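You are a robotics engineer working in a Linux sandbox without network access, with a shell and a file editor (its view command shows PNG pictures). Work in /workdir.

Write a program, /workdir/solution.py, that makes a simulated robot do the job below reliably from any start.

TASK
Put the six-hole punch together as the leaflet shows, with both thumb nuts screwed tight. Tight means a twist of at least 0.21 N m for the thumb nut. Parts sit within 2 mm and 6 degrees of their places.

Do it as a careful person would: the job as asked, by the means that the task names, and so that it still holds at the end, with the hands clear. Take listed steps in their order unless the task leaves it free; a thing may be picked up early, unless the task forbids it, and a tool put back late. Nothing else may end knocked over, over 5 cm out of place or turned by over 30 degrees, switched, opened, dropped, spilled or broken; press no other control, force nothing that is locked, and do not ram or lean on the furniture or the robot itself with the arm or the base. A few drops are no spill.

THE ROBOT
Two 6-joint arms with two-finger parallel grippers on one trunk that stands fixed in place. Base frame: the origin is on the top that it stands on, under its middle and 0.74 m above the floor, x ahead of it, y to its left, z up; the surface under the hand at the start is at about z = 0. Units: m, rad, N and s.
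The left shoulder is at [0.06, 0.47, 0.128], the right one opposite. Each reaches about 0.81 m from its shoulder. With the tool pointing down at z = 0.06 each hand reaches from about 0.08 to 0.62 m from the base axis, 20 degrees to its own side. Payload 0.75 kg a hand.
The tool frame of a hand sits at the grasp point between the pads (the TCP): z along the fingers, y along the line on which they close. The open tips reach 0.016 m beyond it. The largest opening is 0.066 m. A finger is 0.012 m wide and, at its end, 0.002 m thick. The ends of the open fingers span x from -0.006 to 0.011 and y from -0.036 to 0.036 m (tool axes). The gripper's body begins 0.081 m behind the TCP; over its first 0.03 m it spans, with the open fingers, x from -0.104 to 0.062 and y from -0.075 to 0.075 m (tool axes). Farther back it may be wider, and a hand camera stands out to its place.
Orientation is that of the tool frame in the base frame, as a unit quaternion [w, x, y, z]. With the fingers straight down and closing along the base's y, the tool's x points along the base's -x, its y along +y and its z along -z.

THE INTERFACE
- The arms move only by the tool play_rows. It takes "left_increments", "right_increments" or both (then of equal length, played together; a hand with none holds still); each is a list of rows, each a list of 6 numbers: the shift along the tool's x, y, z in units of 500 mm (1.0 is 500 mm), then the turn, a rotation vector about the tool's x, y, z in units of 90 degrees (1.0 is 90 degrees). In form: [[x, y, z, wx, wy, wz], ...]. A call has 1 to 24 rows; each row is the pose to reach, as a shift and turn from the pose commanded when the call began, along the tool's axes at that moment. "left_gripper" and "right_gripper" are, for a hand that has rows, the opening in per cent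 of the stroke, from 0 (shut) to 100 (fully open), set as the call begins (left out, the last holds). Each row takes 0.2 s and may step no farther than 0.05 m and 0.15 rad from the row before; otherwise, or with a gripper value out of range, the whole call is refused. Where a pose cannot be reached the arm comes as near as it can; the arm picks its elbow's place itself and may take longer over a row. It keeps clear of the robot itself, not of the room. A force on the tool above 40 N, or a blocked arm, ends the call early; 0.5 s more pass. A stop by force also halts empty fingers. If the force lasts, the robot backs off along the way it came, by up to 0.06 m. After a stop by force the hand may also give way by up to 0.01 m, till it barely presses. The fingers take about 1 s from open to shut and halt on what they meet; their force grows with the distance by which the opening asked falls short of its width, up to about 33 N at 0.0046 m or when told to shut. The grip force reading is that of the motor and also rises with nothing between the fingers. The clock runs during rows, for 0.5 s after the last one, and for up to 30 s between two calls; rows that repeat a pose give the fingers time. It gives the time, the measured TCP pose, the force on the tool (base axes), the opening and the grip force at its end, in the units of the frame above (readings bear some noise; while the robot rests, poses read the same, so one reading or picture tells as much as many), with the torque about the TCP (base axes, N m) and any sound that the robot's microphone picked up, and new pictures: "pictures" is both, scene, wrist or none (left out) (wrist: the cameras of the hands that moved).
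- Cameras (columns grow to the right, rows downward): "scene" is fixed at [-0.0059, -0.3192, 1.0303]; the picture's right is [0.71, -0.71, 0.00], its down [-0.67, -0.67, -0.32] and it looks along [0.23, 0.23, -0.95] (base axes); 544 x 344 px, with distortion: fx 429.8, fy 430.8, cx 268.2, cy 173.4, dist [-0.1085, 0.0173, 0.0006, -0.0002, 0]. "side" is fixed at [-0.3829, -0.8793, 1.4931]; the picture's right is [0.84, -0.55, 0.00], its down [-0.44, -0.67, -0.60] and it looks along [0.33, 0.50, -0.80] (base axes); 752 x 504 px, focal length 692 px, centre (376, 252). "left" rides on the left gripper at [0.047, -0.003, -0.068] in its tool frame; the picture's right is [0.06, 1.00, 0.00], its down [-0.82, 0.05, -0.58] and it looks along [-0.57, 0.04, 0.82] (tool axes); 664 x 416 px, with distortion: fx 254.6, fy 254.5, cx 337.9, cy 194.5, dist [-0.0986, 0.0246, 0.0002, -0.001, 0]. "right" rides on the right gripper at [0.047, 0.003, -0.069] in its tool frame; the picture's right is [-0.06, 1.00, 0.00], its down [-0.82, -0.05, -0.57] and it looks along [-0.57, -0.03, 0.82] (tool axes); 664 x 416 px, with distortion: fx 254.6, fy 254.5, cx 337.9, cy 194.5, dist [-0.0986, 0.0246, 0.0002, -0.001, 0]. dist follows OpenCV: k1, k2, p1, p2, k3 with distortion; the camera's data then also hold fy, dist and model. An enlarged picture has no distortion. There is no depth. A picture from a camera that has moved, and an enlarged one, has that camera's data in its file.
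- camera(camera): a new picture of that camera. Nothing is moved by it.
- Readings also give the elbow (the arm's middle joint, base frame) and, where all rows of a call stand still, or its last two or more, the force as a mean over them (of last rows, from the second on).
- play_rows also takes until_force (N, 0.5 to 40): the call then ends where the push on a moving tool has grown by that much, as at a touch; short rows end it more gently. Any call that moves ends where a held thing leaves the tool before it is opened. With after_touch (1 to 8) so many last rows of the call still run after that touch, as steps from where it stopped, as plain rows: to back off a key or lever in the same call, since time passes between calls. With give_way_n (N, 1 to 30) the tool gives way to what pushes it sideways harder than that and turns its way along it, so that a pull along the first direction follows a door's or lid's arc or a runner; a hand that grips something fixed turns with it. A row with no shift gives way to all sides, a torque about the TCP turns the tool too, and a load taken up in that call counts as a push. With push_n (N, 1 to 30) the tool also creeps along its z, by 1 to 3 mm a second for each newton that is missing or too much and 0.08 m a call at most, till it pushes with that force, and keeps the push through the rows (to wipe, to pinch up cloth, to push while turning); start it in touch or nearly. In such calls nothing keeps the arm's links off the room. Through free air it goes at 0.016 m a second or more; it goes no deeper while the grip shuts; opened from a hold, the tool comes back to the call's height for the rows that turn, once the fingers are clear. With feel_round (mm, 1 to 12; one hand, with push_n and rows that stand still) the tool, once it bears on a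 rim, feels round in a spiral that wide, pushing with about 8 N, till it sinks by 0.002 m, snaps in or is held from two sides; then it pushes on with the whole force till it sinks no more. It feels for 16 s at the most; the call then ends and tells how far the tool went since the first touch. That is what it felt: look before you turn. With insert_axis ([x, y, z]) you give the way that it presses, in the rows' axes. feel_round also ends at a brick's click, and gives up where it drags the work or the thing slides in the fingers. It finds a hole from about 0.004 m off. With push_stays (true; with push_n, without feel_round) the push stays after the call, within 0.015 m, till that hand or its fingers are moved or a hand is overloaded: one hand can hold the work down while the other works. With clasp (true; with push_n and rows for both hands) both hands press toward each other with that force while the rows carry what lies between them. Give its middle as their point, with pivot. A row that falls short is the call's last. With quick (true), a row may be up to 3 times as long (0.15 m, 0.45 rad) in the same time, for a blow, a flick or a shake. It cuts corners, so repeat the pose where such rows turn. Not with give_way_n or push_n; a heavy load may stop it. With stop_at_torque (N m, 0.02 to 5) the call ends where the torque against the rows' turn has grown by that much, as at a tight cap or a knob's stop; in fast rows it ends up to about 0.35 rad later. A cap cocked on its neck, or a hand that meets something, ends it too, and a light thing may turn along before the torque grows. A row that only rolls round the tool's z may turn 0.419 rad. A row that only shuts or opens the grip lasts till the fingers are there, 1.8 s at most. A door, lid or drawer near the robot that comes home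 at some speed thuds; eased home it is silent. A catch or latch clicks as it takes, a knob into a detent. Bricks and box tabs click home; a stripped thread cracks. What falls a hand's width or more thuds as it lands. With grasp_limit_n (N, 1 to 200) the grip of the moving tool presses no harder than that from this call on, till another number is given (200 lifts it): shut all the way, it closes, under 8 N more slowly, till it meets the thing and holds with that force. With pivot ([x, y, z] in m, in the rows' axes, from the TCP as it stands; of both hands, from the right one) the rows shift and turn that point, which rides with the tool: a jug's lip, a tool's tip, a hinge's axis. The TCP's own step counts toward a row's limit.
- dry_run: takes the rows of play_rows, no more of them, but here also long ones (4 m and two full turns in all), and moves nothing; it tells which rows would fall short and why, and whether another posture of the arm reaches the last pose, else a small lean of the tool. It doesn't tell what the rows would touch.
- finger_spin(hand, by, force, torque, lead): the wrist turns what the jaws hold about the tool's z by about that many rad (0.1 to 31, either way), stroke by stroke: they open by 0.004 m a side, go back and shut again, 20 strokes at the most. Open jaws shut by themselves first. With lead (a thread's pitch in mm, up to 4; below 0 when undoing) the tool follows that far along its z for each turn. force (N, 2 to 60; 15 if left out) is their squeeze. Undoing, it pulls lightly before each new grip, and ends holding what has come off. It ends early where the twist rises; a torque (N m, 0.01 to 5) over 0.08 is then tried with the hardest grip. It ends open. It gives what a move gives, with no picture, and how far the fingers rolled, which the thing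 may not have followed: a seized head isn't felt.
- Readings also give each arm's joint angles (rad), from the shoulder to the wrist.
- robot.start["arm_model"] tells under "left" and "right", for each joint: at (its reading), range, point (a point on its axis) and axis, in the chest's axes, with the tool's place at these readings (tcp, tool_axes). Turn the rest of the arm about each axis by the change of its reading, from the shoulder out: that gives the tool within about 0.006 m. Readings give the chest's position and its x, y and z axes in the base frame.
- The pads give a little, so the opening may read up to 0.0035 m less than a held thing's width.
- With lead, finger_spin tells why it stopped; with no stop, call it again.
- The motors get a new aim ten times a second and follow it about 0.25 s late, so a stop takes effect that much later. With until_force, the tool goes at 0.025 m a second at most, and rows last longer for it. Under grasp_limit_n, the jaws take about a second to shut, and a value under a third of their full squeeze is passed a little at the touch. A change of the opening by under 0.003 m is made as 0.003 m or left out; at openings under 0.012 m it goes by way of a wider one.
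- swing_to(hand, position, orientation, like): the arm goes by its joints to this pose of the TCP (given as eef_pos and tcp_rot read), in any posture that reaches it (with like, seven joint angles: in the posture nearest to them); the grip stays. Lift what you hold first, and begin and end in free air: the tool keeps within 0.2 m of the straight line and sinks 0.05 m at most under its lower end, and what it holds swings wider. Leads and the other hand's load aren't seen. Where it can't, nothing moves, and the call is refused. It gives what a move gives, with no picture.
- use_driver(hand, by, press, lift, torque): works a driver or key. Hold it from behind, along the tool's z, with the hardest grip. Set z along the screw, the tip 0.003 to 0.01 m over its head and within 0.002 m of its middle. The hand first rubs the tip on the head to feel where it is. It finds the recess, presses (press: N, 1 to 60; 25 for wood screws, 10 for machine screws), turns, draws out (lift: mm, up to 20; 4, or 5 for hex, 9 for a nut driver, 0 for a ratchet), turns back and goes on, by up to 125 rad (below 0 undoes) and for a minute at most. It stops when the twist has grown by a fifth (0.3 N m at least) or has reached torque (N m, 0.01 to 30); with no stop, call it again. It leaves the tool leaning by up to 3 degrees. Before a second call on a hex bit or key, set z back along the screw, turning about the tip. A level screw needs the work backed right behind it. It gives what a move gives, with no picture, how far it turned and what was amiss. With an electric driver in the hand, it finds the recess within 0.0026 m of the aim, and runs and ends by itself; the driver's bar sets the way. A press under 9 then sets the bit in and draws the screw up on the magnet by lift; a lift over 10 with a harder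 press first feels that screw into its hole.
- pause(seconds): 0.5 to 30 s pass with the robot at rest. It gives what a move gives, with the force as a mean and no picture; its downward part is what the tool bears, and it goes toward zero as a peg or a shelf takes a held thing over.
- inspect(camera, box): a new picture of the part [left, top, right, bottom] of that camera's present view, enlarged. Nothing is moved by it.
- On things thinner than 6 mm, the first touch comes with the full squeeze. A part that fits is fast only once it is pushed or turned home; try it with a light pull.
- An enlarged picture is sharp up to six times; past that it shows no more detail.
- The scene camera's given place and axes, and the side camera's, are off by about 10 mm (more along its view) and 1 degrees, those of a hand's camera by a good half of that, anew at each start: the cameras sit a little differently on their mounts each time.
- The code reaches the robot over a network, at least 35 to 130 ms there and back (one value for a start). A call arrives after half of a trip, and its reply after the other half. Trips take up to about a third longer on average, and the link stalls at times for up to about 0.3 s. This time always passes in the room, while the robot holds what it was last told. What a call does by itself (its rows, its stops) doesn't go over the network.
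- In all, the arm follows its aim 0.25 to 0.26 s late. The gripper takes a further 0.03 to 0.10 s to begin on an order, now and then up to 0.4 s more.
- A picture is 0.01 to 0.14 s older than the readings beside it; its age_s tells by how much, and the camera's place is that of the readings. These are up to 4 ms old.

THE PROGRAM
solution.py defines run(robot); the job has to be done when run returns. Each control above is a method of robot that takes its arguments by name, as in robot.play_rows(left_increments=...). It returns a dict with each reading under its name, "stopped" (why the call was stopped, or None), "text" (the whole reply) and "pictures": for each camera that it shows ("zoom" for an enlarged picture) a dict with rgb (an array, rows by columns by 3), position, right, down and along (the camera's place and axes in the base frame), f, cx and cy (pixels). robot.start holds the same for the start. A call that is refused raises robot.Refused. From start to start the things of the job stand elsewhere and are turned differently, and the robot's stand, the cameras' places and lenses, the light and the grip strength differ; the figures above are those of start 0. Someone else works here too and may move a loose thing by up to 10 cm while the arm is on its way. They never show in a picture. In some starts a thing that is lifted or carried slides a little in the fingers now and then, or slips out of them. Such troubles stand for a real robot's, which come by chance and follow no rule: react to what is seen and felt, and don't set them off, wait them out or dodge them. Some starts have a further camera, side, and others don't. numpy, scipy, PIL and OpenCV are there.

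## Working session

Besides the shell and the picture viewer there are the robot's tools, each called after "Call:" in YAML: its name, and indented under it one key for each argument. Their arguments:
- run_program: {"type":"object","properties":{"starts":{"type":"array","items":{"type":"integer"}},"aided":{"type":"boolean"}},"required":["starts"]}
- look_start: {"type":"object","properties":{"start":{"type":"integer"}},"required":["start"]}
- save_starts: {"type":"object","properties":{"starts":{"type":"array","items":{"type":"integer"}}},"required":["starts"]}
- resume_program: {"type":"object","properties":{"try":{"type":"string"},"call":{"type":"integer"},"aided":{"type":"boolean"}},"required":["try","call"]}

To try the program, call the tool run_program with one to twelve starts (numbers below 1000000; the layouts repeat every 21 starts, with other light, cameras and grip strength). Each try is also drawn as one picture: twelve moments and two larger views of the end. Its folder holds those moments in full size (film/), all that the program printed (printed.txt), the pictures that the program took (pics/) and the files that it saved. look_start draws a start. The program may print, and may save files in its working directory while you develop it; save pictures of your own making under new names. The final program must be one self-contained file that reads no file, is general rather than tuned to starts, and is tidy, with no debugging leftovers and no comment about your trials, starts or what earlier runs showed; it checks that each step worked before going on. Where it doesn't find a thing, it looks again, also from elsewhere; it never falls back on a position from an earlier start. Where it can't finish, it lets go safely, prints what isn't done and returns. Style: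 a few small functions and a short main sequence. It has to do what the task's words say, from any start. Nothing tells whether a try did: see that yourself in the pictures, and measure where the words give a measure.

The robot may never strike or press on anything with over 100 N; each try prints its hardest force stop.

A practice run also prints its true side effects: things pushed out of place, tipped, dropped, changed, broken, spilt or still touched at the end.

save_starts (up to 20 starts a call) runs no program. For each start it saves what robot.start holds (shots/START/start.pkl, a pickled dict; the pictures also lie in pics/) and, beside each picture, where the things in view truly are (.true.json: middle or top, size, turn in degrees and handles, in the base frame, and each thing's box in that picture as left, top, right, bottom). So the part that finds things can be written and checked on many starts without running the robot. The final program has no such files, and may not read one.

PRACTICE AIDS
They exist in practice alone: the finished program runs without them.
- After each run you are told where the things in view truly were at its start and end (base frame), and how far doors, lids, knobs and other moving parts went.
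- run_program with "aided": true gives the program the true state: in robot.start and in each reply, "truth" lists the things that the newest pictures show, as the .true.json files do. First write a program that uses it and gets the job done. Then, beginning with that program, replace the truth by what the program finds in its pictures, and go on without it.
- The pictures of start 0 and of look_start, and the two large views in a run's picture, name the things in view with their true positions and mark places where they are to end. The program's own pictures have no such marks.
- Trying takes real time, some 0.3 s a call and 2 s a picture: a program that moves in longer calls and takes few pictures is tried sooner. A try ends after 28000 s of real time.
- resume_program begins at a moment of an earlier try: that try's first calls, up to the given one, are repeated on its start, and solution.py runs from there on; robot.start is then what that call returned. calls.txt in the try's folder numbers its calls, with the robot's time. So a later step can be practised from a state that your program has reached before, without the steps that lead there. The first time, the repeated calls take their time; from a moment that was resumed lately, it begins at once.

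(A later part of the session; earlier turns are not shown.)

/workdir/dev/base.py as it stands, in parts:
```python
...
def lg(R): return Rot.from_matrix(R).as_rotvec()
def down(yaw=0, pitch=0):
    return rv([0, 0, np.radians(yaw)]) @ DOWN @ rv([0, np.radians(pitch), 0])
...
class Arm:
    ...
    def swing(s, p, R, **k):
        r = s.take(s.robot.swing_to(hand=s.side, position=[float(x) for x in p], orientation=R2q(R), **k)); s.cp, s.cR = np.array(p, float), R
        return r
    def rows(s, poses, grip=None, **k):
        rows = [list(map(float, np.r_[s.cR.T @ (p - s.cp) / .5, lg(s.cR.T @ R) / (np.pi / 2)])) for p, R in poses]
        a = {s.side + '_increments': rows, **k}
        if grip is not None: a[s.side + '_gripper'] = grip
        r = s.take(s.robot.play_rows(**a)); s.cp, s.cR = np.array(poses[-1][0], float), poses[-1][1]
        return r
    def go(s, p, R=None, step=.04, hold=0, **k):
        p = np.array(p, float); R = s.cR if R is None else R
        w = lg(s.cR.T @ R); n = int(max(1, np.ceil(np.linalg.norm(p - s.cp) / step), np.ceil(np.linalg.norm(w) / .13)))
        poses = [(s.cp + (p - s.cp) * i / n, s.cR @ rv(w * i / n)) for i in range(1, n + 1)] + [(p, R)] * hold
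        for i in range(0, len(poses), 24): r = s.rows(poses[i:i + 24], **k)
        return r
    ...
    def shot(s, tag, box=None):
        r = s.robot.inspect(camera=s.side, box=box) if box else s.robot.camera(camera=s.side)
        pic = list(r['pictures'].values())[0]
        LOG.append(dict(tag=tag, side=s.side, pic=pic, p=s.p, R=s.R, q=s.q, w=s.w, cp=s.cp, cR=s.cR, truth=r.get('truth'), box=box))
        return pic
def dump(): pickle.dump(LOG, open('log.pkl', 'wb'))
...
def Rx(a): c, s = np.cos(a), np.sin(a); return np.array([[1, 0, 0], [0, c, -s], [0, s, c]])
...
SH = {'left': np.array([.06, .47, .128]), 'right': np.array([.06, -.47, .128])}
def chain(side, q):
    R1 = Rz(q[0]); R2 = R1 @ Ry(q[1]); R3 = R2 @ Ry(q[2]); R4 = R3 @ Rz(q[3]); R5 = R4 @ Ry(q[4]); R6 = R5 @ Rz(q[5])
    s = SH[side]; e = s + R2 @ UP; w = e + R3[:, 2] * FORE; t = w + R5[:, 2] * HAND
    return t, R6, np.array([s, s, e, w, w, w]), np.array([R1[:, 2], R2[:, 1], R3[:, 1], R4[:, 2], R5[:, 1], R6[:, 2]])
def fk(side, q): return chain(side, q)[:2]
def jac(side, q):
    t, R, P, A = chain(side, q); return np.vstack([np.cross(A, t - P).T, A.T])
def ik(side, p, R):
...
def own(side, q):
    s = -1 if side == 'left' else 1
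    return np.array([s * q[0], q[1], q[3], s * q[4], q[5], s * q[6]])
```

Call:
run_program:
  starts: [14,12,17]

```text
start 14: the program ran to its end; ended at 195 s after 243 calls; force stops 0; side effects: none; picture: runs/004_start14/film.png
truly, at the start (base frame, m): punch foot middle [0.206, -0.017, 0.029], turned -90.0 degrees; die plate middle [0.288, 0.0, 0.015], turned -90.0 degrees; guide bar middle [0.346, 0.0, 0.042], turned -90.0 degrees; press bar middle [0.401, 0.0, 0.03], turned -90.0 degrees; punch spring middle [0.344, 0.192, 0.01], turned 119.0 degrees; punch spring middle [0.395, 0.207, 0.01], turned -26.0 degrees; punch spring middle [0.201, 0.367, 0.01], turned 128.0 degrees; punch spring middle [0.017, 0.164, 0.01], turned -92.0 degrees; punch spring middle [0.035, 0.234, 0.01], turned -146.0 degrees; spacer collar middle [0.472, 0.097, 0.004], turned -48.0 degrees; punch pin middle [0.326, -0.167, 0.02], turned -92.0 degrees; punch pin middle [0.303, -0.22, 0.02], turned -106.0 degrees; punch pin middle [0.061, -0.068, 0.02], turned 93.0 degrees; punch pin middle [0.408, -0.172, 0.02], turned -23.0 degrees; punch pin middle [0.332, -0.298, 0.02], turned 151.0 degrees; punch pin middle [0.103, -0.321, 0.02], turned -98.0 degrees
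truly, at the end (base frame, m): punch foot middle [0.206, -0.017, 0.029], turned -90.0 degrees; die plate middle [0.288, 0.0, 0.015], turned -90.0 degrees; guide bar middle [0.346, 0.0, 0.042], turned -90.0 degrees; press bar middle [0.401, 0.0, 0.03], turned -90.0 degrees; punch spring middle [0.344, 0.192, 0.01], turned 119.0 degrees; punch spring middle [0.395, 0.207, 0.01], turned -26.0 degrees; punch spring middle [0.201, 0.367, 0.01], turned 128.0 degrees; punch spring middle [0.017, 0.164, 0.01], turned -92.0 degrees; punch spring middle [0.105, 0.044, 0.01], turned 75.0 degrees; punch spring middle [0.035, 0.234, 0.01], turned -146.0 degrees; spacer collar middle [0.472, 0.097, 0.004], turned -48.0 degrees; punch pin middle [0.326, -0.167, 0.02], turned -92.0 degrees; punch pin middle [0.303, -0.22, 0.02], turned -106.0 degrees; punch pin middle [0.061, -0.068, 0.02], turned 93.0 degrees; punch pin middle [0.408, -0.172, 0.02], turned -23.0 degrees; punch pin middle [0.332, -0.298, 0.02], turned 151.0 degrees

start 12: the program ran to its end; ended at 191 s after 243 calls; force stops 0; side effects: none; picture: runs/004_start12/film.png
truly, at the start (base frame, m): punch foot middle [0.2, 0.05, 0.029], turned -90.0 degrees; die plate middle [0.289, 0.057, 0.015], turned -89.0 degrees; guide bar middle [0.347, 0.058, 0.042], turned -89.0 degrees; press bar middle [0.402, 0.059, 0.03], turned -89.0 degrees; punch spring middle [0.017, 0.191, 0.01], turned 147.0 degrees; punch spring middle [0.366, 0.25, 0.01], turned -49.0 degrees; punch spring middle [0.105, 0.233, 0.01], turned -123.0 degrees; punch spring middle [0.066, 0.197, 0.01], turned -44.0 degrees; punch spring middle [0.067, 0.306, 0.01], turned -98.0 degrees; punch spring middle [0.119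, 0.09, 0.01], turned 74.0 degrees; spacer collar middle [0.416, 0.254, 0.004], turned 73.0 degrees; punch pin middle [0.292, -0.179, 0.02], turned 101.0 degrees; punch pin middle [0.115, -0.158, 0.026], turned 125.0 degrees; punch pin middle [0.26, -0.349, 0.02], turned 22.0 degrees; punch pin middle [0.143, -0.276, 0.02], turned -118.0 degrees; punch pin middle [0.337, -0.275, 0.02], turned 141.0 degrees
truly, at the end (base frame, m): punch foot middle [0.2, 0.05, 0.029], turned -90.0 degrees; die plate middle [0.289, 0.057, 0.015], turned -89.0 degrees; guide bar middle [0.347, 0.058, 0.042], turned -89.0 degrees; press bar middle [0.402, 0.059, 0.03], turned -89.0 degrees; punch spring middle [0.017, 0.191, 0.01], turned 147.0 degrees; punch spring middle [0.366, 0.25, 0.01], turned -49.0 degrees; punch spring middle [0.105, 0.233, 0.01], turned -123.0 degrees; punch spring middle [0.066, 0.197, 0.01], turned -44.0 degrees; punch spring middle [0.067, 0.306, 0.01], turned -98.0 degrees; punch spring middle [0.119, 0.09, 0.01], turned 74.0 degrees; spacer collar middle [0.416, 0.254, 0.004], turned 73.0 degrees; punch pin middle [0.292, -0.179, 0.02], turned 101.0 degrees; punch pin middle [0.115, -0.158, 0.026], turned 125.0 degrees; punch pin middle [0.26, -0.349, 0.02], turned 22.0 degrees; punch pin middle [0.143, -0.276, 0.02], turned -118.0 degrees; punch pin middle [0.337, -0.275, 0.02], turned 141.0 degrees

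start 17: the program ran to its end; ended at 200 s after 243 calls; force stops 0; side effects: none; picture: runs/004_start17/film.png
truly, at the start (base frame, m): punch foot middle [0.198, -0.04, 0.029], turned -88.0 degrees; die plate middle [0.288, -0.05, 0.015], turned -90.0 degrees; guide bar middle [0.346, -0.05, 0.042], turned -90.0 degrees; press bar middle [0.401, -0.05, 0.03], turned -90.0 degrees; punch spring middle [0.315, 0.134, 0.01], turned 154.0 degrees; punch spring middle [0.36, 0.125, 0.01], turned 143.0 degrees; punch spring middle [0.376, 0.188, 0.01], turned -119.0 degrees; punch spring middle [0.33, 0.28, 0.01], turned 120.0 degrees; punch spring middle [0.018, 0.151, 0.01], turned -18.0 degrees; punch spring middle [0.162, 0.191, 0.016], turned -137.0 degrees; spacer collar middle [0.459, 0.022, 0.004], turned -30.0 degrees; punch pin middle [0.263, -0.411, 0.02], turned 160.0 degrees; punch pin middle [0.372, -0.263, 0.02], turned 104.0 degrees; punch pin middle [0.345, -0.447, 0.02], turned -173.0 degrees; punch pin middle [0.066, -0.301, 0.02], turned 160.0 degrees; punch pin middle [0.316, -0.237, 0.02], turned -109.0 degrees
truly, at the end (base frame, m): punch foot middle [0.198, -0.04, 0.029], turned -88.0 degrees; die plate middle [0.288, -0.05, 0.015], turned -90.0 degrees; guide bar middle [0.346, -0.05, 0.042], turned -90.0 degrees; press bar middle [0.401, -0.05, 0.03], turned -90.0 degrees; punch spring middle [0.315, 0.134, 0.01], turned 154.0 degrees; punch spring middle [0.36, 0.125, 0.01], turned 143.0 degrees; punch spring middle [0.376, 0.188, 0.01], turned -119.0 degrees; punch spring middle [0.33, 0.28, 0.01], turned 120.0 degrees; punch spring middle [0.018, 0.151, 0.01], turned -18.0 degrees; punch spring middle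 [0.162, 0.191, 0.016], turned -137.0 degrees; spacer collar middle [0.459, 0.022, 0.004], turned -30.0 degrees; punch pin middle [0.263, -0.411, 0.02], turned 160.0 degrees; punch pin middle [0.372, -0.263, 0.02], turned 104.0 degrees; punch pin middle [0.345, -0.447, 0.02], turned -173.0 degrees; punch pin middle [0.066, -0.301, 0.02], turned 160.0 degrees; punch pin middle [0.316, -0.237, 0.02], turned -109.0 degrees
```

```bash
ls /workdir/runs
```

```text
002_start3
003_start14
004_start12
004_start14
004_start17
```

```bash
cd /workdir; cat > dev/plot.py <<'EOF'
import numpy as np, cv2
COL=[(255,0,0),(0,150,0),(0,0,255),(0,180,180),(180,0,180),(0,0,0),(255,140,0),(120,120,120)]
def panel(series,title='',W=520,H=300,lines=True,ylim=None):
    im=np.full((H,W,3),255,np.uint8)
    X=np.concatenate([np.asarray(s[0],float) for s in series]);Y=np.concatenate([np.asarray(s[1],float) for s in series])
    x0,x1,y0,y1=np.nanmin(X),np.nanmax(X)+1e-9,np.nanmin(Y),np.nanmax(Y)+1e-9
    if ylim: y0,y1=ylim
    T=lambda x,y:(int(50+(x-x0)/(x1-x0)*(W-60)),int(H-20-(y-y0)/(y1-y0)*(H-40)))
    for v in np.linspace(y0,y1,5):
        cv2.line(im,T(x0,v),T(x1,v),(225,225,225));cv2.putText(im,'%.3g'%v,(2,T(x0,v)[1]+4),0,.38,(0,0,0))
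    for v in np.linspace(x0,x1,5): cv2.putText(im,'%.3g'%v,(T(v,y0)[0]-20,H-4),0,.38,(0,0,0))
    for k,s in enumerate(series):
        P=[T(x,y) for x,y in zip(*s) if np.isfinite(y)]
        for a,b in zip(P,P[1:]):
            if lines: cv2.line(im,a,b,COL[k%8],1,cv2.LINE_AA)
        for a in P: cv2.circle(im,a,2,COL[k%8],-1)
    cv2.putText(im,title,(60,14),0,.5,(0,0,0));return im
def grid(ims,n,fn):
    ims=list(ims)
    while len(ims)%n: ims.append(ims[0]*0+255)
    cv2.imwrite(fn,np.vstack([np.hstack(ims[i:i+n]) for i in range(0,len(ims),n)]))
EOF
cat > /tmp/t.py <<'EOF'
exec(open('dev/base.py').read());exec(open('dev/plot.py').read())
S=[[] for j in range(6)]
for st in (14,12,17):
    L=pickle.load(open(f'runs/004_start{st}/log.pkl','rb'))
    for side in SH:
        l=[x for x in L if x['side']==side]
        qc=np.array([x['qc'] for x in l]);q=np.array([own(side,x['q']) for x in l])
        for j in range(6): S[j].append((np.arange(len(l)),(q-qc)[:,j]*1000))
        print(qc[0])
grid([panel(S[j],f'joint {j} q-qc mrad',W=800,H=330) for j in range(6)],2,'v/a.png')
EOF
python3 /tmp/t.py
```

```text
[-0.8554 -0.1871  2.0419  0.      1.2869  0.1888]
[ 1.2865  0.3593  1.3389  0.      1.4434 -0.2873]
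[-0.8554 -0.1871  2.0419  0.      1.2869  0.1888]
[ 1.2865  0.3593  1.3389  0.      1.4434 -0.2873]
[-0.8554 -0.1871  2.0419  0.      1.2869  0.1888]
[ 1.2865  0.3593  1.3389  0.      1.4434 -0.2873]
```

View /workdir/v/a.png

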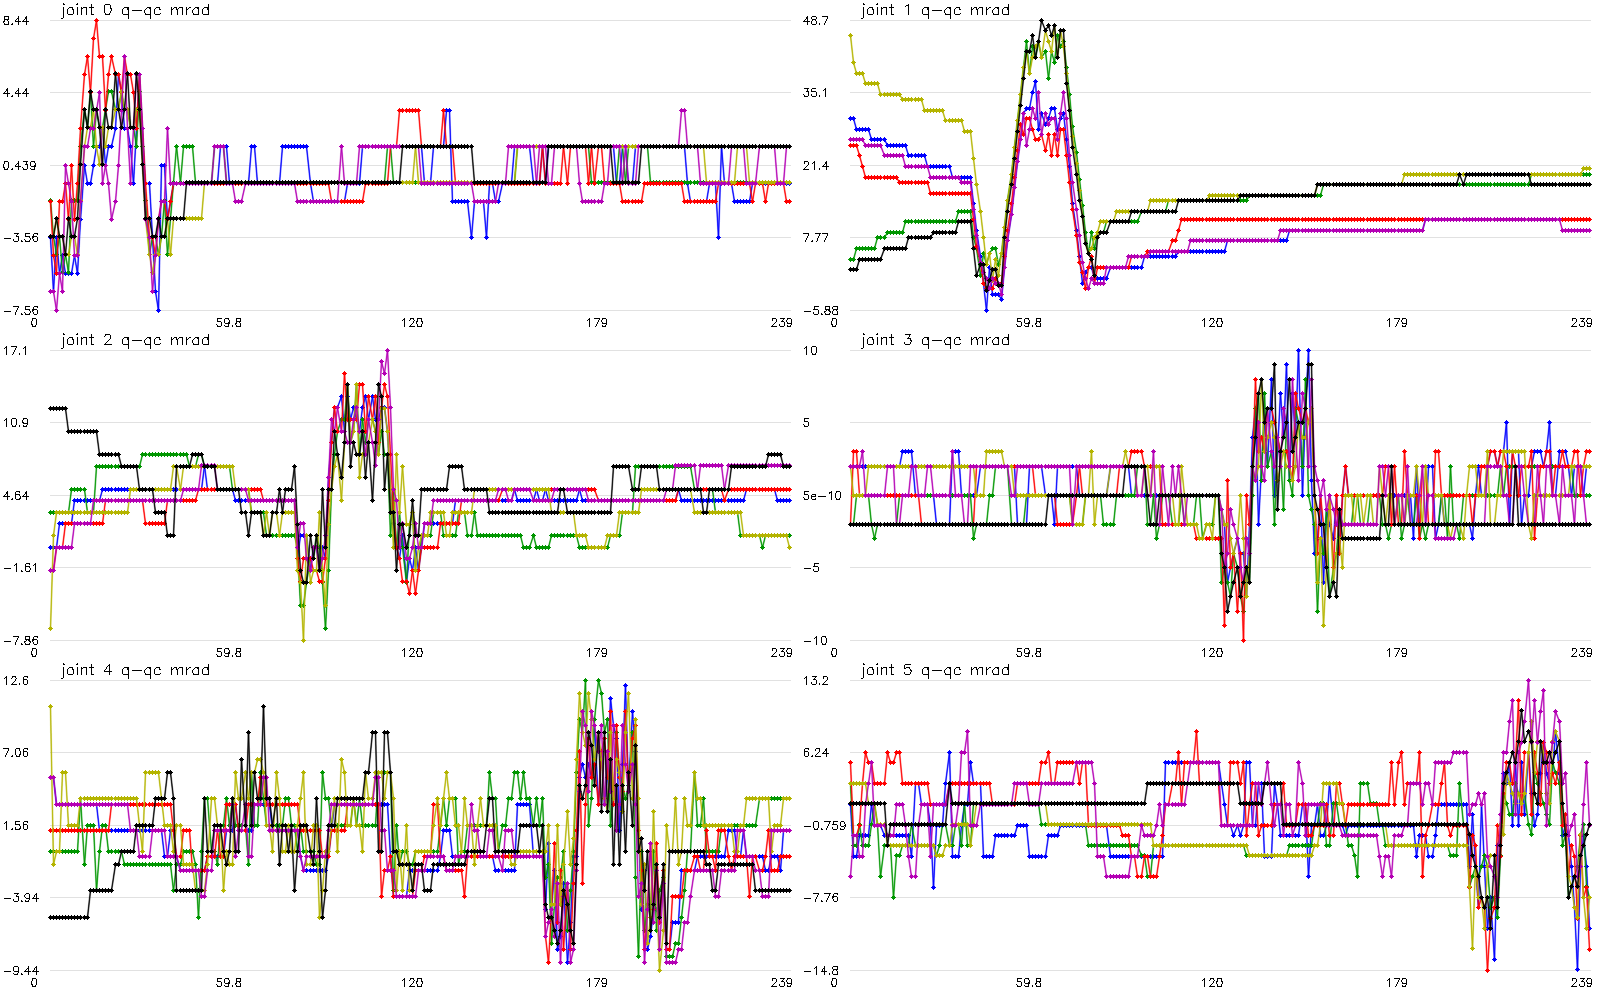

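```bash
cd /workdir; cat > /tmp/t.py <<'EOF'
exec(open('dev/base.py').read());exec(open('dev/plot.py').read())
L=pickle.load(open(f'runs/004_start14/log.pkl','rb'))
ims=[]
for side in SH:
    l=[x for x in L if x['side']==side]
    qc=np.array([x['qc'] for x in l]);q=np.array([own(side,x['q']) for x in l])
    P=np.array([x['p'] for x in l]);Pq=np.array([fk(side,a)[0] for a in q]);Pc=np.array([fk(side,a)[0] for a in qc])
    n=np.arange(len(l))
    ims.append(panel([(n,(P-Pq)[:,k]*1000) for k in range(3)],side+' p - fk(q)',W=800))
    ims.append(panel([(n,(P-Pc)[:,k]*1000) for k in range(3)],side+' p - cmd',W=800))
    F=np.array([np.r_[x['f'],x['m']] for x in l]);tau=np.array([jac(side,a).T@f for a,f in zip(q,F)])
    ims.append(panel([((q-qc)[:,k]*1000,tau[:,k]) for k in range(3)],side+' tau vs err',W=800,lines=False))
    ims.append(panel([(n,tau[:,k]) for k in range(6)],side+' tau',W=800))
grid(ims,2,'v/a.png')
EOF
python3 /tmp/t.py
```

```text
(no output)
```

View /workdir/v/a.png

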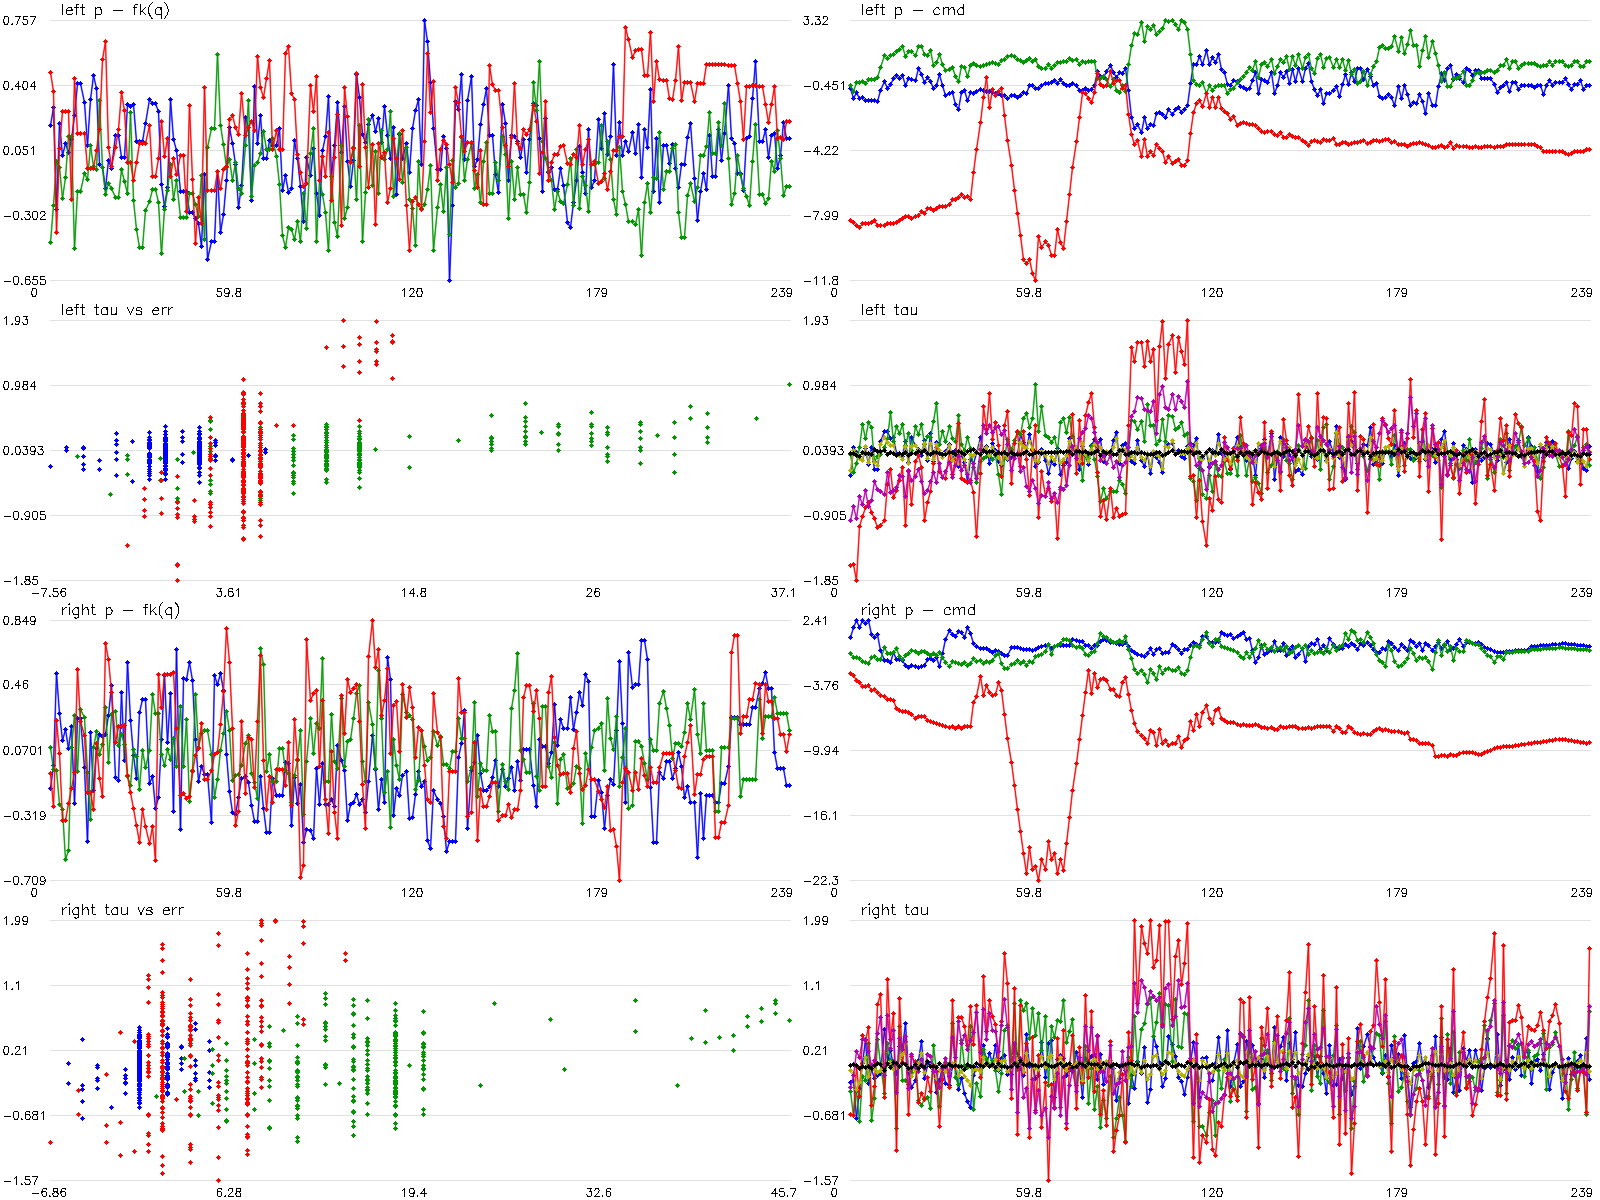

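```bash
cd /workdir; cat >> dev/base.py <<'EOF'
def qest(A):
    q = own(A.side, A.q); q0 = q.copy()
    for _ in range(2):
        p, R = fk(A.side, q); J = jac(A.side, q)
        W = np.r_[[1 / 5e-5] * 3, [1 / 8e-4] * 3]
        M = np.vstack([J * W[:, None], np.eye(6) / 6e-4]); b = np.r_[np.r_[A.p - p, lg(A.R @ R.T)] * W, (q0 - q) / 6e-4]
        q = q + np.linalg.lstsq(M, b, rcond=None)[0]
    return q
def band(side, q):
    t, R, P, A = chain(side, q); u = np.array([np.cos(q[0]), np.sin(q[0]), 0])
    re, rw = (P[2] - P[0]) @ u, (P[3] - P[0]) @ u
    sag = .003 + .018 * re + .035 * rw
    return np.array([0, sag, .005, 0, .001, 0]), np.array([.0035, sag, .0065, .0045, .0055, .005])
def settle(A, p, R, n=4, tol=.0004, rec=None):
    qd = ik(A.side, np.array(p, float), R)
    lever = np.array([.45, .45, .35, .2, .2, .05])
    for i in range(n):
        q = qest(A); d = qd - q; c, h = band(A.side, qd)
        if i and np.linalg.norm(A.p - p) < tol: break
        s = np.sign(d) * (np.abs(d) * lever > .00015)
        qc = np.where(s != 0, qd - c + s * h, q - c)
        A.go(*fk(A.side, qc))
        if rec is not None: rec.append(dict(side=A.side, i=i, q0=q, qd=qd, qc=qc, q=qest(A), e=A.p - p, f=A.f))
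def proj(pic, X):
    d = np.atleast_2d(X) - pic['position']; x, y = d @ pic['right'] / (d @ pic['along']), d @ pic['down'] / (d @ pic['along'])
    if 'dist' in pic:
        k = pic['dist']; r2 = x * x + y * y; s = 1 + k[0] * r2 + k[1] * r2 * r2
        x, y = x * s + 2 * k[2] * x * y + k[3] * (r2 + 2 * x * x), y * s + 2 * k[3] * x * y + k[2] * (r2 + 2 * y * y)
    return np.c_[pic['cx'] + pic['f'] * x, pic['cy'] + pic.get('fy', pic['f']) * y]
EOF
cat > dev/e3.py <<'EOF'
def run(robot):
    L, R = Arm(robot, 'left'), Arm(robot, 'right')
    rec = []
    L.swing([.25, .35, .25], down(-30)); R.swing([.25, -.3, .2], down(0))
    def view(A, tag, p, Rm, pts, w=130):
        assert ik(A.side, np.array(p), Rm)[2] > .4, tag
        settle(A, np.array(p), Rm, n=5, rec=rec)
        pic = A.shot(tag)
        for X in pts:
            u, v = proj(pic, X)[0]; u = np.clip(u, w / 2, 664 - w / 2); v = np.clip(v, w * .313, 416 - w * .313)
            A.shot(tag + 'z', [int(u - w / 2), int(v - w * .313), int(u + w / 2), int(v + w * .313)])
    view(R, 'pin', [.295, -.22, .07], down(0), [[.303, -.22, .02]], 170)
    view(R, 'pin', [.27, -.22, .07], down(0, -30), [[.303, -.22, .02]], 170)
    R.go([.2, -.14, .13], down(0))
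    view(R, 'stud', [.20, -.145, .09], down(0), [[.206, -.145, .035]], 170)
    view(R, 'stud', [.16, -.145, .09], down(0, -30), [[.206, -.145, .035]], 170)
    R.go([.25, -.1, .13], down(0))
    view(R, 'die', [.29, -.09, .06], down(0), [[.288, -.128, .018], [.288, -.045, .018]], 170)
    R.go([.3, -.08, .11], down(0))
    view(R, 'guide', [.35, -.045, .095], down(0), [[.346, -.045, .03], [.346, -.083, .05], [.346, -.128, .03], [.401, -.083, .03], [.401, 0, .04]], 130)
    R.go([.3, -.15, .15], down(0))
    view(R, 'nut', [.2, -.37, .06], down(0), [[.19, -.365, .01]], 200)
    R.go([.25, -.3, .2], down(0))
    L.go([.34, .192, .12], down(0))
    view(L, 'spring', [.34, .192, .05], down(0), [[.344, .192, .01]], 130)
    view(L, 'spring', [.31, .192, .05], down(0, -30), [[.344, .192, .01]], 130)
    L.go([.4, .15, .1], down(0, -10))
    view(L, 'collar', [.46, .097, .05], down(0, -15), [[.472, .097, .004]], 170)
    L.go([.3, .2, .2], down(0))
    for g in (100, 60, 45, 35, 25, 15, 0):
        L.go(L.cp, grip=g, hold=3); L.shot('grip%d' % g)
    pickle.dump(rec, open('rec.pkl', 'wb')); dump()
EOF
cat dev/base.py dev/e3.py > solution.py
```

```text
(no output)
```

Call:
run_program:
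  starts: [14]

```text
start 14: the program ran to its end; ended at 73 s after 97 calls; force stops 0; side effects: none; picture: runs/005_start14/film.png
truly, at the start (base frame, m): punch foot middle [0.206, -0.017, 0.029], turned -90.0 degrees; die plate middle [0.288, 0.0, 0.015], turned -90.0 degrees; guide bar middle [0.346, 0.0, 0.042], turned -90.0 degrees; press bar middle [0.401, 0.0, 0.03], turned -90.0 degrees; punch spring middle [0.344, 0.192, 0.01], turned 119.0 degrees; punch spring middle [0.395, 0.207, 0.01], turned -26.0 degrees; punch spring middle [0.201, 0.367, 0.01], turned 128.0 degrees; punch spring middle [0.017, 0.164, 0.01], turned -92.0 degrees; punch spring middle [0.035, 0.234, 0.01], turned -146.0 degrees; spacer collar middle [0.472, 0.097, 0.004], turned -48.0 degrees; punch pin middle [0.326, -0.167, 0.02], turned -92.0 degrees; punch pin middle [0.303, -0.22, 0.02], turned -106.0 degrees; punch pin middle [0.061, -0.068, 0.02], turned 93.0 degrees; punch pin middle [0.408, -0.172, 0.02], turned -23.0 degrees; punch pin middle [0.332, -0.298, 0.02], turned 151.0 degrees; punch pin middle [0.103, -0.321, 0.02], turned -98.0 degrees
truly, at the end (base frame, m): punch foot middle [0.206, -0.017, 0.029], turned -90.0 degrees; die plate middle [0.288, 0.0, 0.015], turned -90.0 degrees; guide bar middle [0.346, -0.002, 0.042], turned -90.0 degrees; press bar middle [0.401, 0.0, 0.03], turned -90.0 degrees; punch spring middle [0.344, 0.192, 0.01], turned 119.0 degrees; punch spring middle [0.201, 0.367, 0.01], turned 128.0 degrees; punch spring middle [0.017, 0.164, 0.01], turned -92.0 degrees; punch spring middle [0.035, 0.234, 0.01], turned -146.0 degrees; spacer collar middle [0.472, 0.097, 0.004], turned -48.0 degrees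; punch pin middle [0.326, -0.167, 0.02], turned -92.0 degrees; punch pin middle [0.303, -0.22, 0.02], turned -106.0 degrees; punch pin middle [0.061, -0.068, 0.02], turned 93.0 degrees; punch pin middle [0.408, -0.172, 0.02], turned -23.0 degrees; punch pin middle [0.332, -0.298, 0.02], turned 151.0 degrees; punch pin middle [0.103, -0.321, 0.02], turned -98.0 degrees; spacer collar middle [0.382, -0.234, 0.004], turned -88.0 degrees
```

```bash
cd /workdir; cat > /tmp/t.py <<'EOF'
exec(open('dev/base.py').read());exec(open('dev/plot.py').read())
d='runs/005_start14/'
for r in pickle.load(open(d+'rec.pkl','rb')): print(r['side'][0],r['i'],(r['e']*1000).round(1),((r['qd']-r['q0'])*1000).round(0),((r['q']-r['qd'])*1000).round(1))
L=pickle.load(open(d+'log.pkl','rb'))
Z=[cv2.resize(l['pic']['rgb'][:,:,::-1],(530,332),interpolation=cv2.INTER_AREA) for l in L if l['box']]
grid(Z,3,'v/a.png')
EOF
python3 /tmp/t.py
```

```text
r 0 [-4.6 -4.7 -3.8] [  85.  402.    8.    2. -431.   86.] [-1.  -4.4 20.6  2.8 -2.3 -4.4]
r 1 [-1.4 -1.3 -1.1] [  1.   4. -21.  -3.   2.   4.] [ 0.2  1.5  2.3  0.3  5.  -2.8]
r 2 [0.  0.  0.5] [-0. -1. -2. -0. -5.  3.] [-0.  -3.   2.   0.1 -2.5 -2.9]
r 3 [-0.7 -0.8 -0.4] [ 0.  3. -2. -0.  2.  3.] [ 0.7  0.9  0.5 -1.6  4.2 -1. ]
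r 4 [0.6 0.4 1.2] [-1. -1. -0.  2. -4.  1.] [-0.2 -3.7  0.2 -0.5 -2.7  3.2]
r 0 [-0.2  1.2  0.4] [ 340. -147.  297. -695. -241.  810.] [-3.  -1.1 -3.1 11.5 -4.2 -1.2]
r 1 [-0.3  0.1  0.6] [  3.   1.   3. -12.   4.   1.] [ 3.1 -1.2  0.6 -4.3  2.3  2.6]
r 2 [-0.9 -0.1 -1.5] [-3.  1. -1.  4. -2. -3.] [ 0.3  3.   0.6  5.4 -1.2  0.9]
r 3 [0.1 0.6 0.4] [-0. -3. -1. -5.  1. -1.] [-1.5 -1.  -1.2  3.4 -2.6 -2.3]
r 4 [-0.2 -0.7 -0.8] [ 2.  1.  1. -3.  3.  2.] [-1.   1.5  0.4  2.9  1.3 -8.2]
r 0 [-0.2  1.1  0.3] [  -5.   37.   77.    6. -122.   -4.] [ 1.9  4.  -6.3 -0.3  4.8 -2. ]
r 1 [0.6 0.3 0.1] [-2. -4.  6.  0. -5.  2.] [-2.4 -0.4  0.2  2.2 -2.8 -2.4]
r 2 [-0.3 -1.3 -1.5] [ 2.  0. -0. -2.  3.  2.] [ 0.3  4.5 -0.2 -1.9  6.1 -3. ]
r 3 [-0.2  1.8  1.2] [-0. -4.  0.  2. -6.  3.] [ 1.  -3.5  0.2  2.9 -7.5 -3.5]
r 4 [ 0.8 -0.2 -0.4] [-1.  4. -0. -3.  8.  3.] [-1.5  1.4 -0.2 -1.8 -0.5  0.4]
r 0 [-1.   3.   2.3] [ 408.  -42.  155. -600.  -30.  717.] [ -0.9  -8.5  -1.    3.9 -13.8   5.9]
r 1 [-0.4  0.3  0. ] [ 1.  8.  1. -4. 14. -6.] [ 1.8 -0.3  0.9 -1.8 -1.5 -5.2]
r 2 [-0.3 -1.  -0.9] [-2.  0. -1.  2.  2.  5.] [-1.3  1.7 -0.4  6.2  3.2 -1.1]
r 3 [-1.2  1.8  1.3] [ 1. -2.  0. -6. -3.  1.] [ 4.2 -2.1 -1.9 -2.4 -2.9  2.2]
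r 4 [-0.4 -0.4 -0.5] [-4.  2.  2.  2.  3. -2.] [-2.6 -0.8  0.3  7.8 -1.8 -0.3]
r 0 [-1.1 -1.2 -2.2] [ -75.  165.  -26.    9. -150.  -71.] [-0.   1.8  5.2  1.8 -0.9 -5.2]
r 1 [-0.2 -1.3 -0.2] [ 0. -2. -5. -2.  1.  5.] [-0.6  0.6 -0.3 -1.4  6.2  4.4]
r 2 [-0.4  1.9  2.2] [ 1. -1.  0.  1. -6. -4.] [ 1.1 -4.4 -0.9  4.6 -4.1 -1.3]
r 3 [-0.5 -1.2 -2. ] [-1.  4.  1. -5.  4.  1.] [ 1.8  1.   5.6 -5.5 -2.8 -1.7]
r 4 [-1.4 -1.1  0.5] [-2. -1. -6.  5.  3.  2.] [ 0.8 -2.2  1.8  1.4  6.3 -0.2]
r 0 [-0.1 -1.7 -3.4] [ -51.  207. -332.    0.  103.  -50.] [-1.   8.4 -3.  -1.9  9.5 -1.5]
r 1 [-0.1  0.2  2.2] [  1.  -8.   3.   2. -10.   2.] [-0.3 -7.1  4.9  1.8 -5.5 -1.5]
r 2 [-0.1 -1.  -2.6] [ 0.  7. -5. -2.  6.  2.] [-1.6  3.2  3.3  1.7 -0.2 -3.3]
r 3 [ 0.2 -0.4  2.1] [ 2. -3. -3. -2.  0.  3.] [ 0.1 -3.8 -0.4 -2.3  2.3 -2.5]
r 4 [ 0.4  1.4 -2.4] [-0.  4.  0.  2. -2.  2.] [ 0.2  5.4 -1.2  1.7 -6.4 -2. ]
r 0 [1.5 2.  0.7] [-307. -657.  984.   -2. -354. -305.] [ 8.1  7.9 -8.  -4.2 -0.2  3.3]
r 1 [0.7 0.4 0. ] [-8. -8.  8.  4.  0. -3.] [ 2.1  2.9 -2.  -2.5 -1.3  3. ]
r 2 [ 0.  -0.2  0.1] [-2. -3.  2.  3.  1. -3.] [ 1.8 -2.   1.1 -2.7 -1.   2.9]
l 0 [0.4 0.2 0.4] [  -5.   97.  100.    2. -216.  -11.] [ 2.  -0.3 -1.1 -2.   1.2  3.5]
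l 1 [ 1.   0.  -0.9] [-2.  0.  1.  2. -1. -4.] [ 0.7  0.6  2.5  2.5 -8.2 -0.3]
l 2 [-1.  -0.5  0.3] [-1. -1. -2. -3.  8.  0.] [-1.8  0.1 -1.3 -1.9  4.  -2.4]
l 3 [1.1 0.4 0.1] [ 2. -0.  1.  2. -4.  2.] [ 2.5  0.9 -1.8  0.3  0.4 -0.7]
l 4 [0.2 0.3 0.1] [-3. -1.  2. -0. -0.  1.] [ 0.1  0.  -0.4  1.8  1.1 -2.4]
l 0 [ 0.3 -0.7 -0.8] [-294. -162.  349.  724. -315. -815.] [  5.2   2.3  -3.9 -15.2  -4.7  11.3]
l 1 [-0.4  0.1 -1.2] [ -5.  -2.   4.  15.   5. -11.] [ 0.2  0.9  3.6  2.2 -5.9 -3.2]
l 2 [-1.5  0.6 -1.6] [-0. -1. -4. -2.  6.  3.] [  0.8   0.6   2.3 -11.3  -2.1  10.9]
l 3 [ 0.3  0.6 -0.2] [ -1.  -1.  -2.  11.   2. -11.] [ 1.  -0.4  2.2  3.7 -1.8 -3.6]
l 4 [-0.4  0.7 -0.4] [-1.  0. -2. -4.  2.  4.] [ 0.8 -0.1  0.7 -4.4  1.4  0.3]
l 0 [-1.4  1.4 -2.8] [  -6.  294. -323.   68.  -31.  -39.] [ 1.2 -0.7 10.1 -3.7 -4.8 -0.4]
l 1 [-0.7  0.9 -3.5] [ -1.   1. -10.   4.   5.   0.] [ 0.5  3.8  4.6 -0.6 -2.6  1.7]
l 2 [-1.1  0.2 -0.8] [-0. -4. -5.  1.  3. -2.] [-1.4 -0.1  2.5  0.3  1.4  0.1]
l 3 [ 1.3 -0.7  0.5] [ 1.  0. -3. -0. -1. -0.] [ 1.2 -1.1  1.1 -0.  -8.4 -0. ]
l 4 [-0.2  0.2 -1.9] [-1.  1. -1.  0.  8.  0.] [-0.1  4.2 -1.4 -0.   1.9 -0.2]
```

View /workdir/v/a.png

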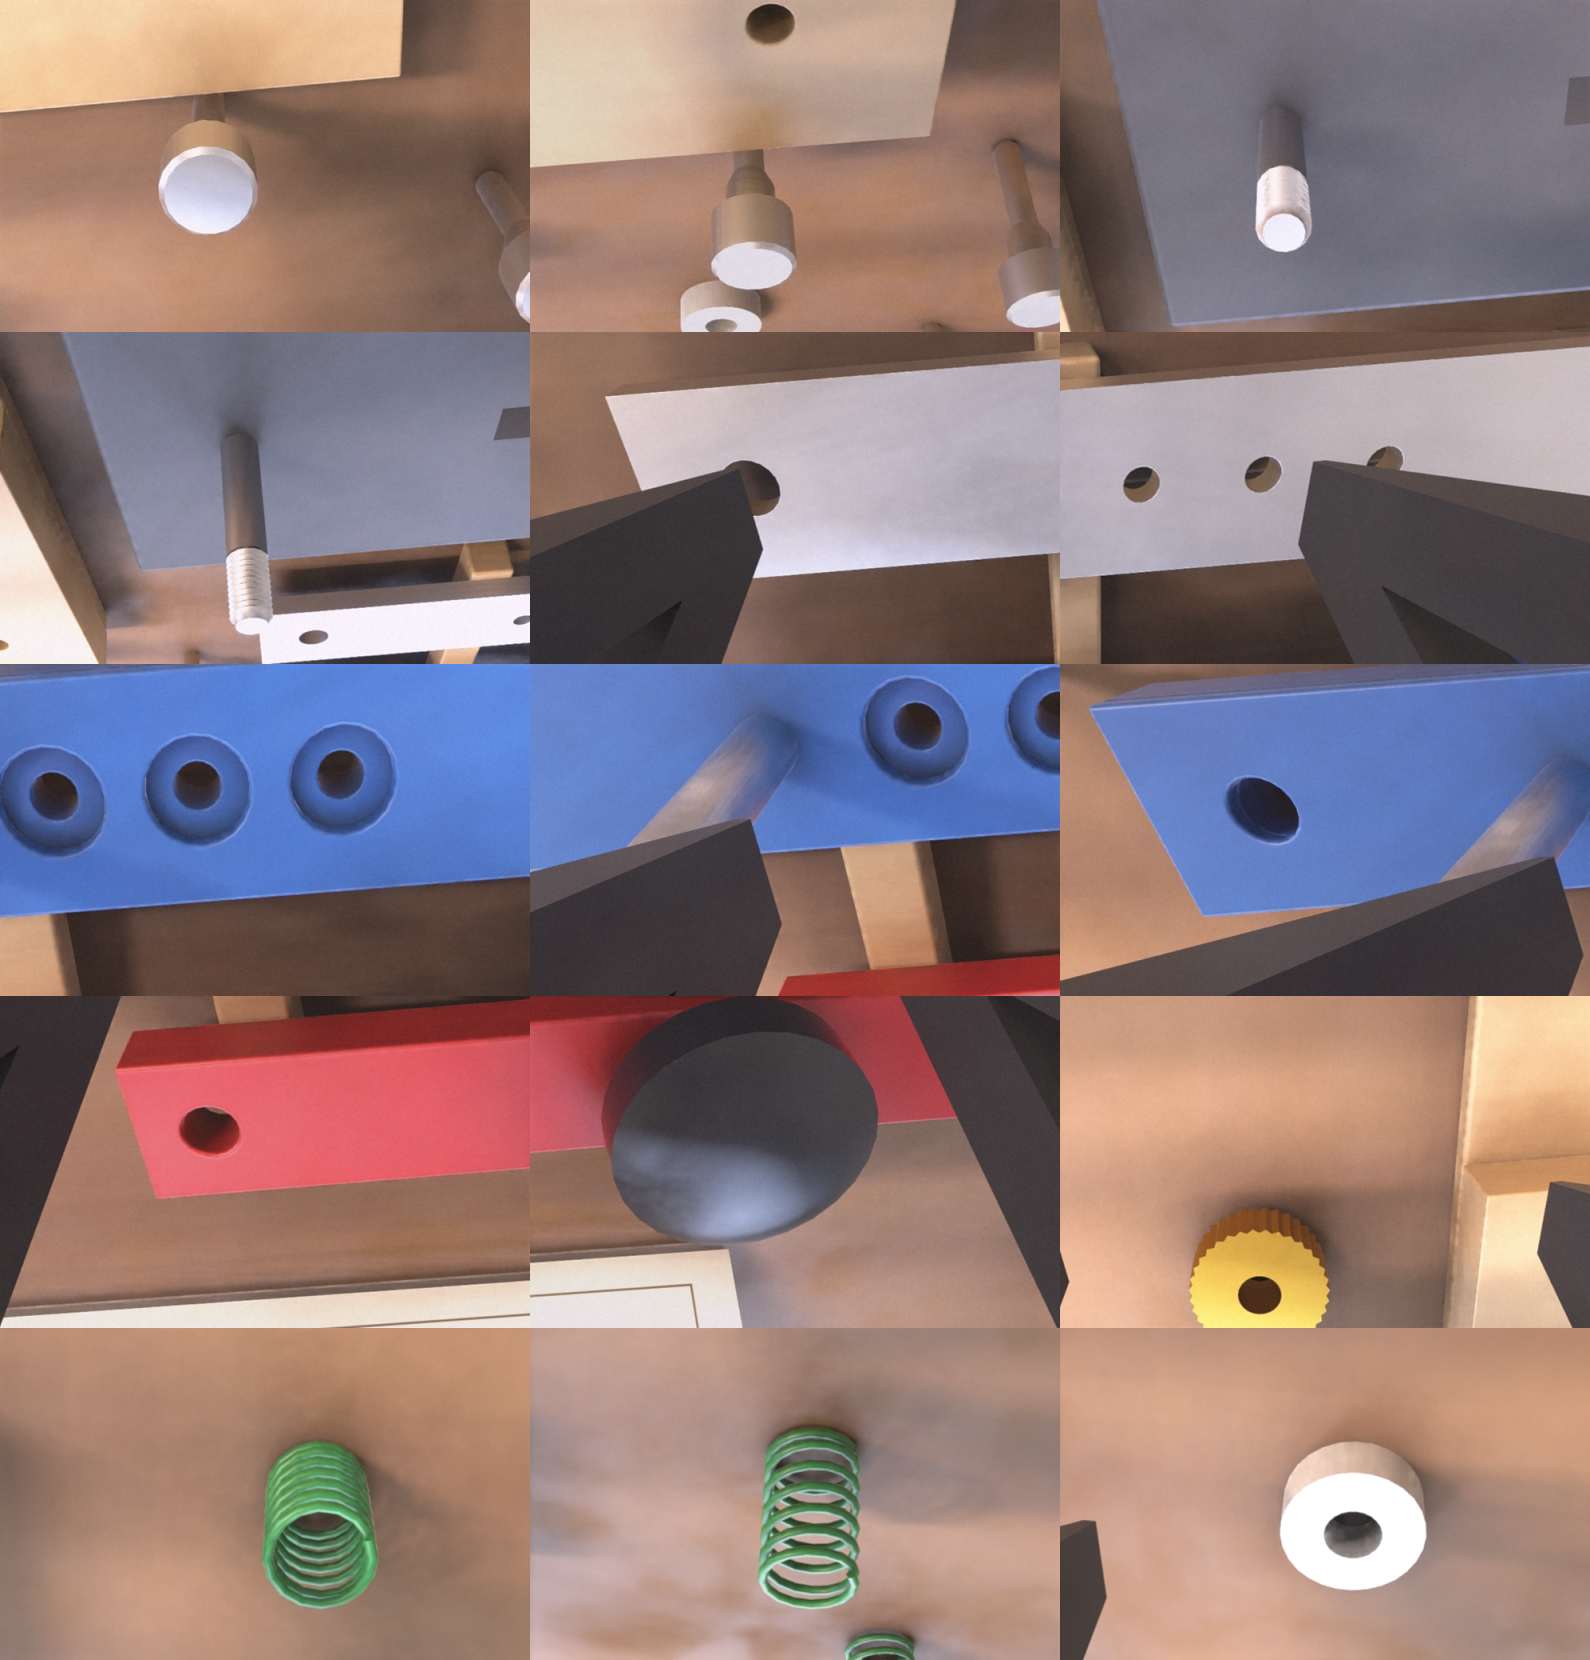

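```bash
cd /workdir
cat >> dev/base.py <<'EOF'
def travel(A, q, **k):
    q0 = ik(A.side, A.cp, A.cR); n = 1
    while True:
        P = [fk(A.side, q0 + (q - q0) * i / n) for i in range(n + 1)]
        if all(np.linalg.norm(a[0] - b[0]) < .045 and np.linalg.norm(lg(a[1].T @ b[1])) < .14 for a, b in zip(P, P[1:])): break
        n += 1
    P = P[1:]
    for i in range(0, n, 18):
        r = A.rows(P[i:i + 18], **k)
        extra = [l for l in r['text'].split('\n') if not l.startswith(('left_', 'right_', 'chest', 'time'))]
        if r['stopped'] or extra: print('!!', r['stopped'], extra)
    return r
EOF
cat > dev/e4.py <<'EOF'
def run(robot):
    rng = np.random.default_rng(1)
    L, R = Arm(robot, 'left'), Arm(robot, 'right')
    park = {'left': ([.3, .45, .25], down(-30)), 'right': ([.25, -.45, .25], down(30))}
    for A in (L, R): A.swing(*park[A.side])
    for A, sg in ((R, -1), (L, 1)):
        for g in (60, 35, 100):
            A.go(A.cp, grip=g, hold=3); A.shot('grip%d' % g); A.shot('gripz%d' % g, [200, 80, 480, 255])
        poses = []
        while len(poses) < 24:
            yaw, pitch, roll = rng.uniform(-130, 130), rng.uniform(-10, 35), rng.uniform(-15, 15)
            Rm = down(yaw, pitch) @ Rx(np.radians(roll))
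            T = np.array([rng.uniform(.2, .3), sg * rng.uniform(-.02, .08), .015])
            d = Rm @ np.array([-.26, 0, .965]); z = rng.uniform(.17, .28)
            p = T - d * (z - .015) / -d[2] - Rm @ [.047, 0, -.068]
            q = ik(A.side, p, Rm)
            if q is None or q[2] < .6 or abs(q[5]) > 2.7 or abs(q[3]) > 1.2 or not .6 < q[4] < 2.1 or p[2] < .125 or not .17 < p[0] < .33: continue
            if (p - .2 * Rm[:, 2])[0] < .17: continue
            poses.append(q)
        poses.sort(key=lambda q: q[5])
        for q in poses:
            travel(A, q); A.shot('view')
        q0 = ik(A.side, np.array([.25, sg * .06, .13]), down(0, 10))
        travel(A, q0)
        for j in range(6):
            for s in (1, -1):
                d = np.eye(6)[j] * s * (.08 if j > 2 else .05) * (-1 if j in (1, 2) else 1)
                if j in (1, 2) and s < 0: d = d * .6
                travel(A, q0 + d); travel(A, q0); A.shot('lash%d%+d' % (j, s))
        travel(A, ik(A.side, np.array(park[A.side][0]), park[A.side][1]))
    dump()
EOF
cat dev/base.py dev/e4.py > solution.py
```

```text
(no output)
```

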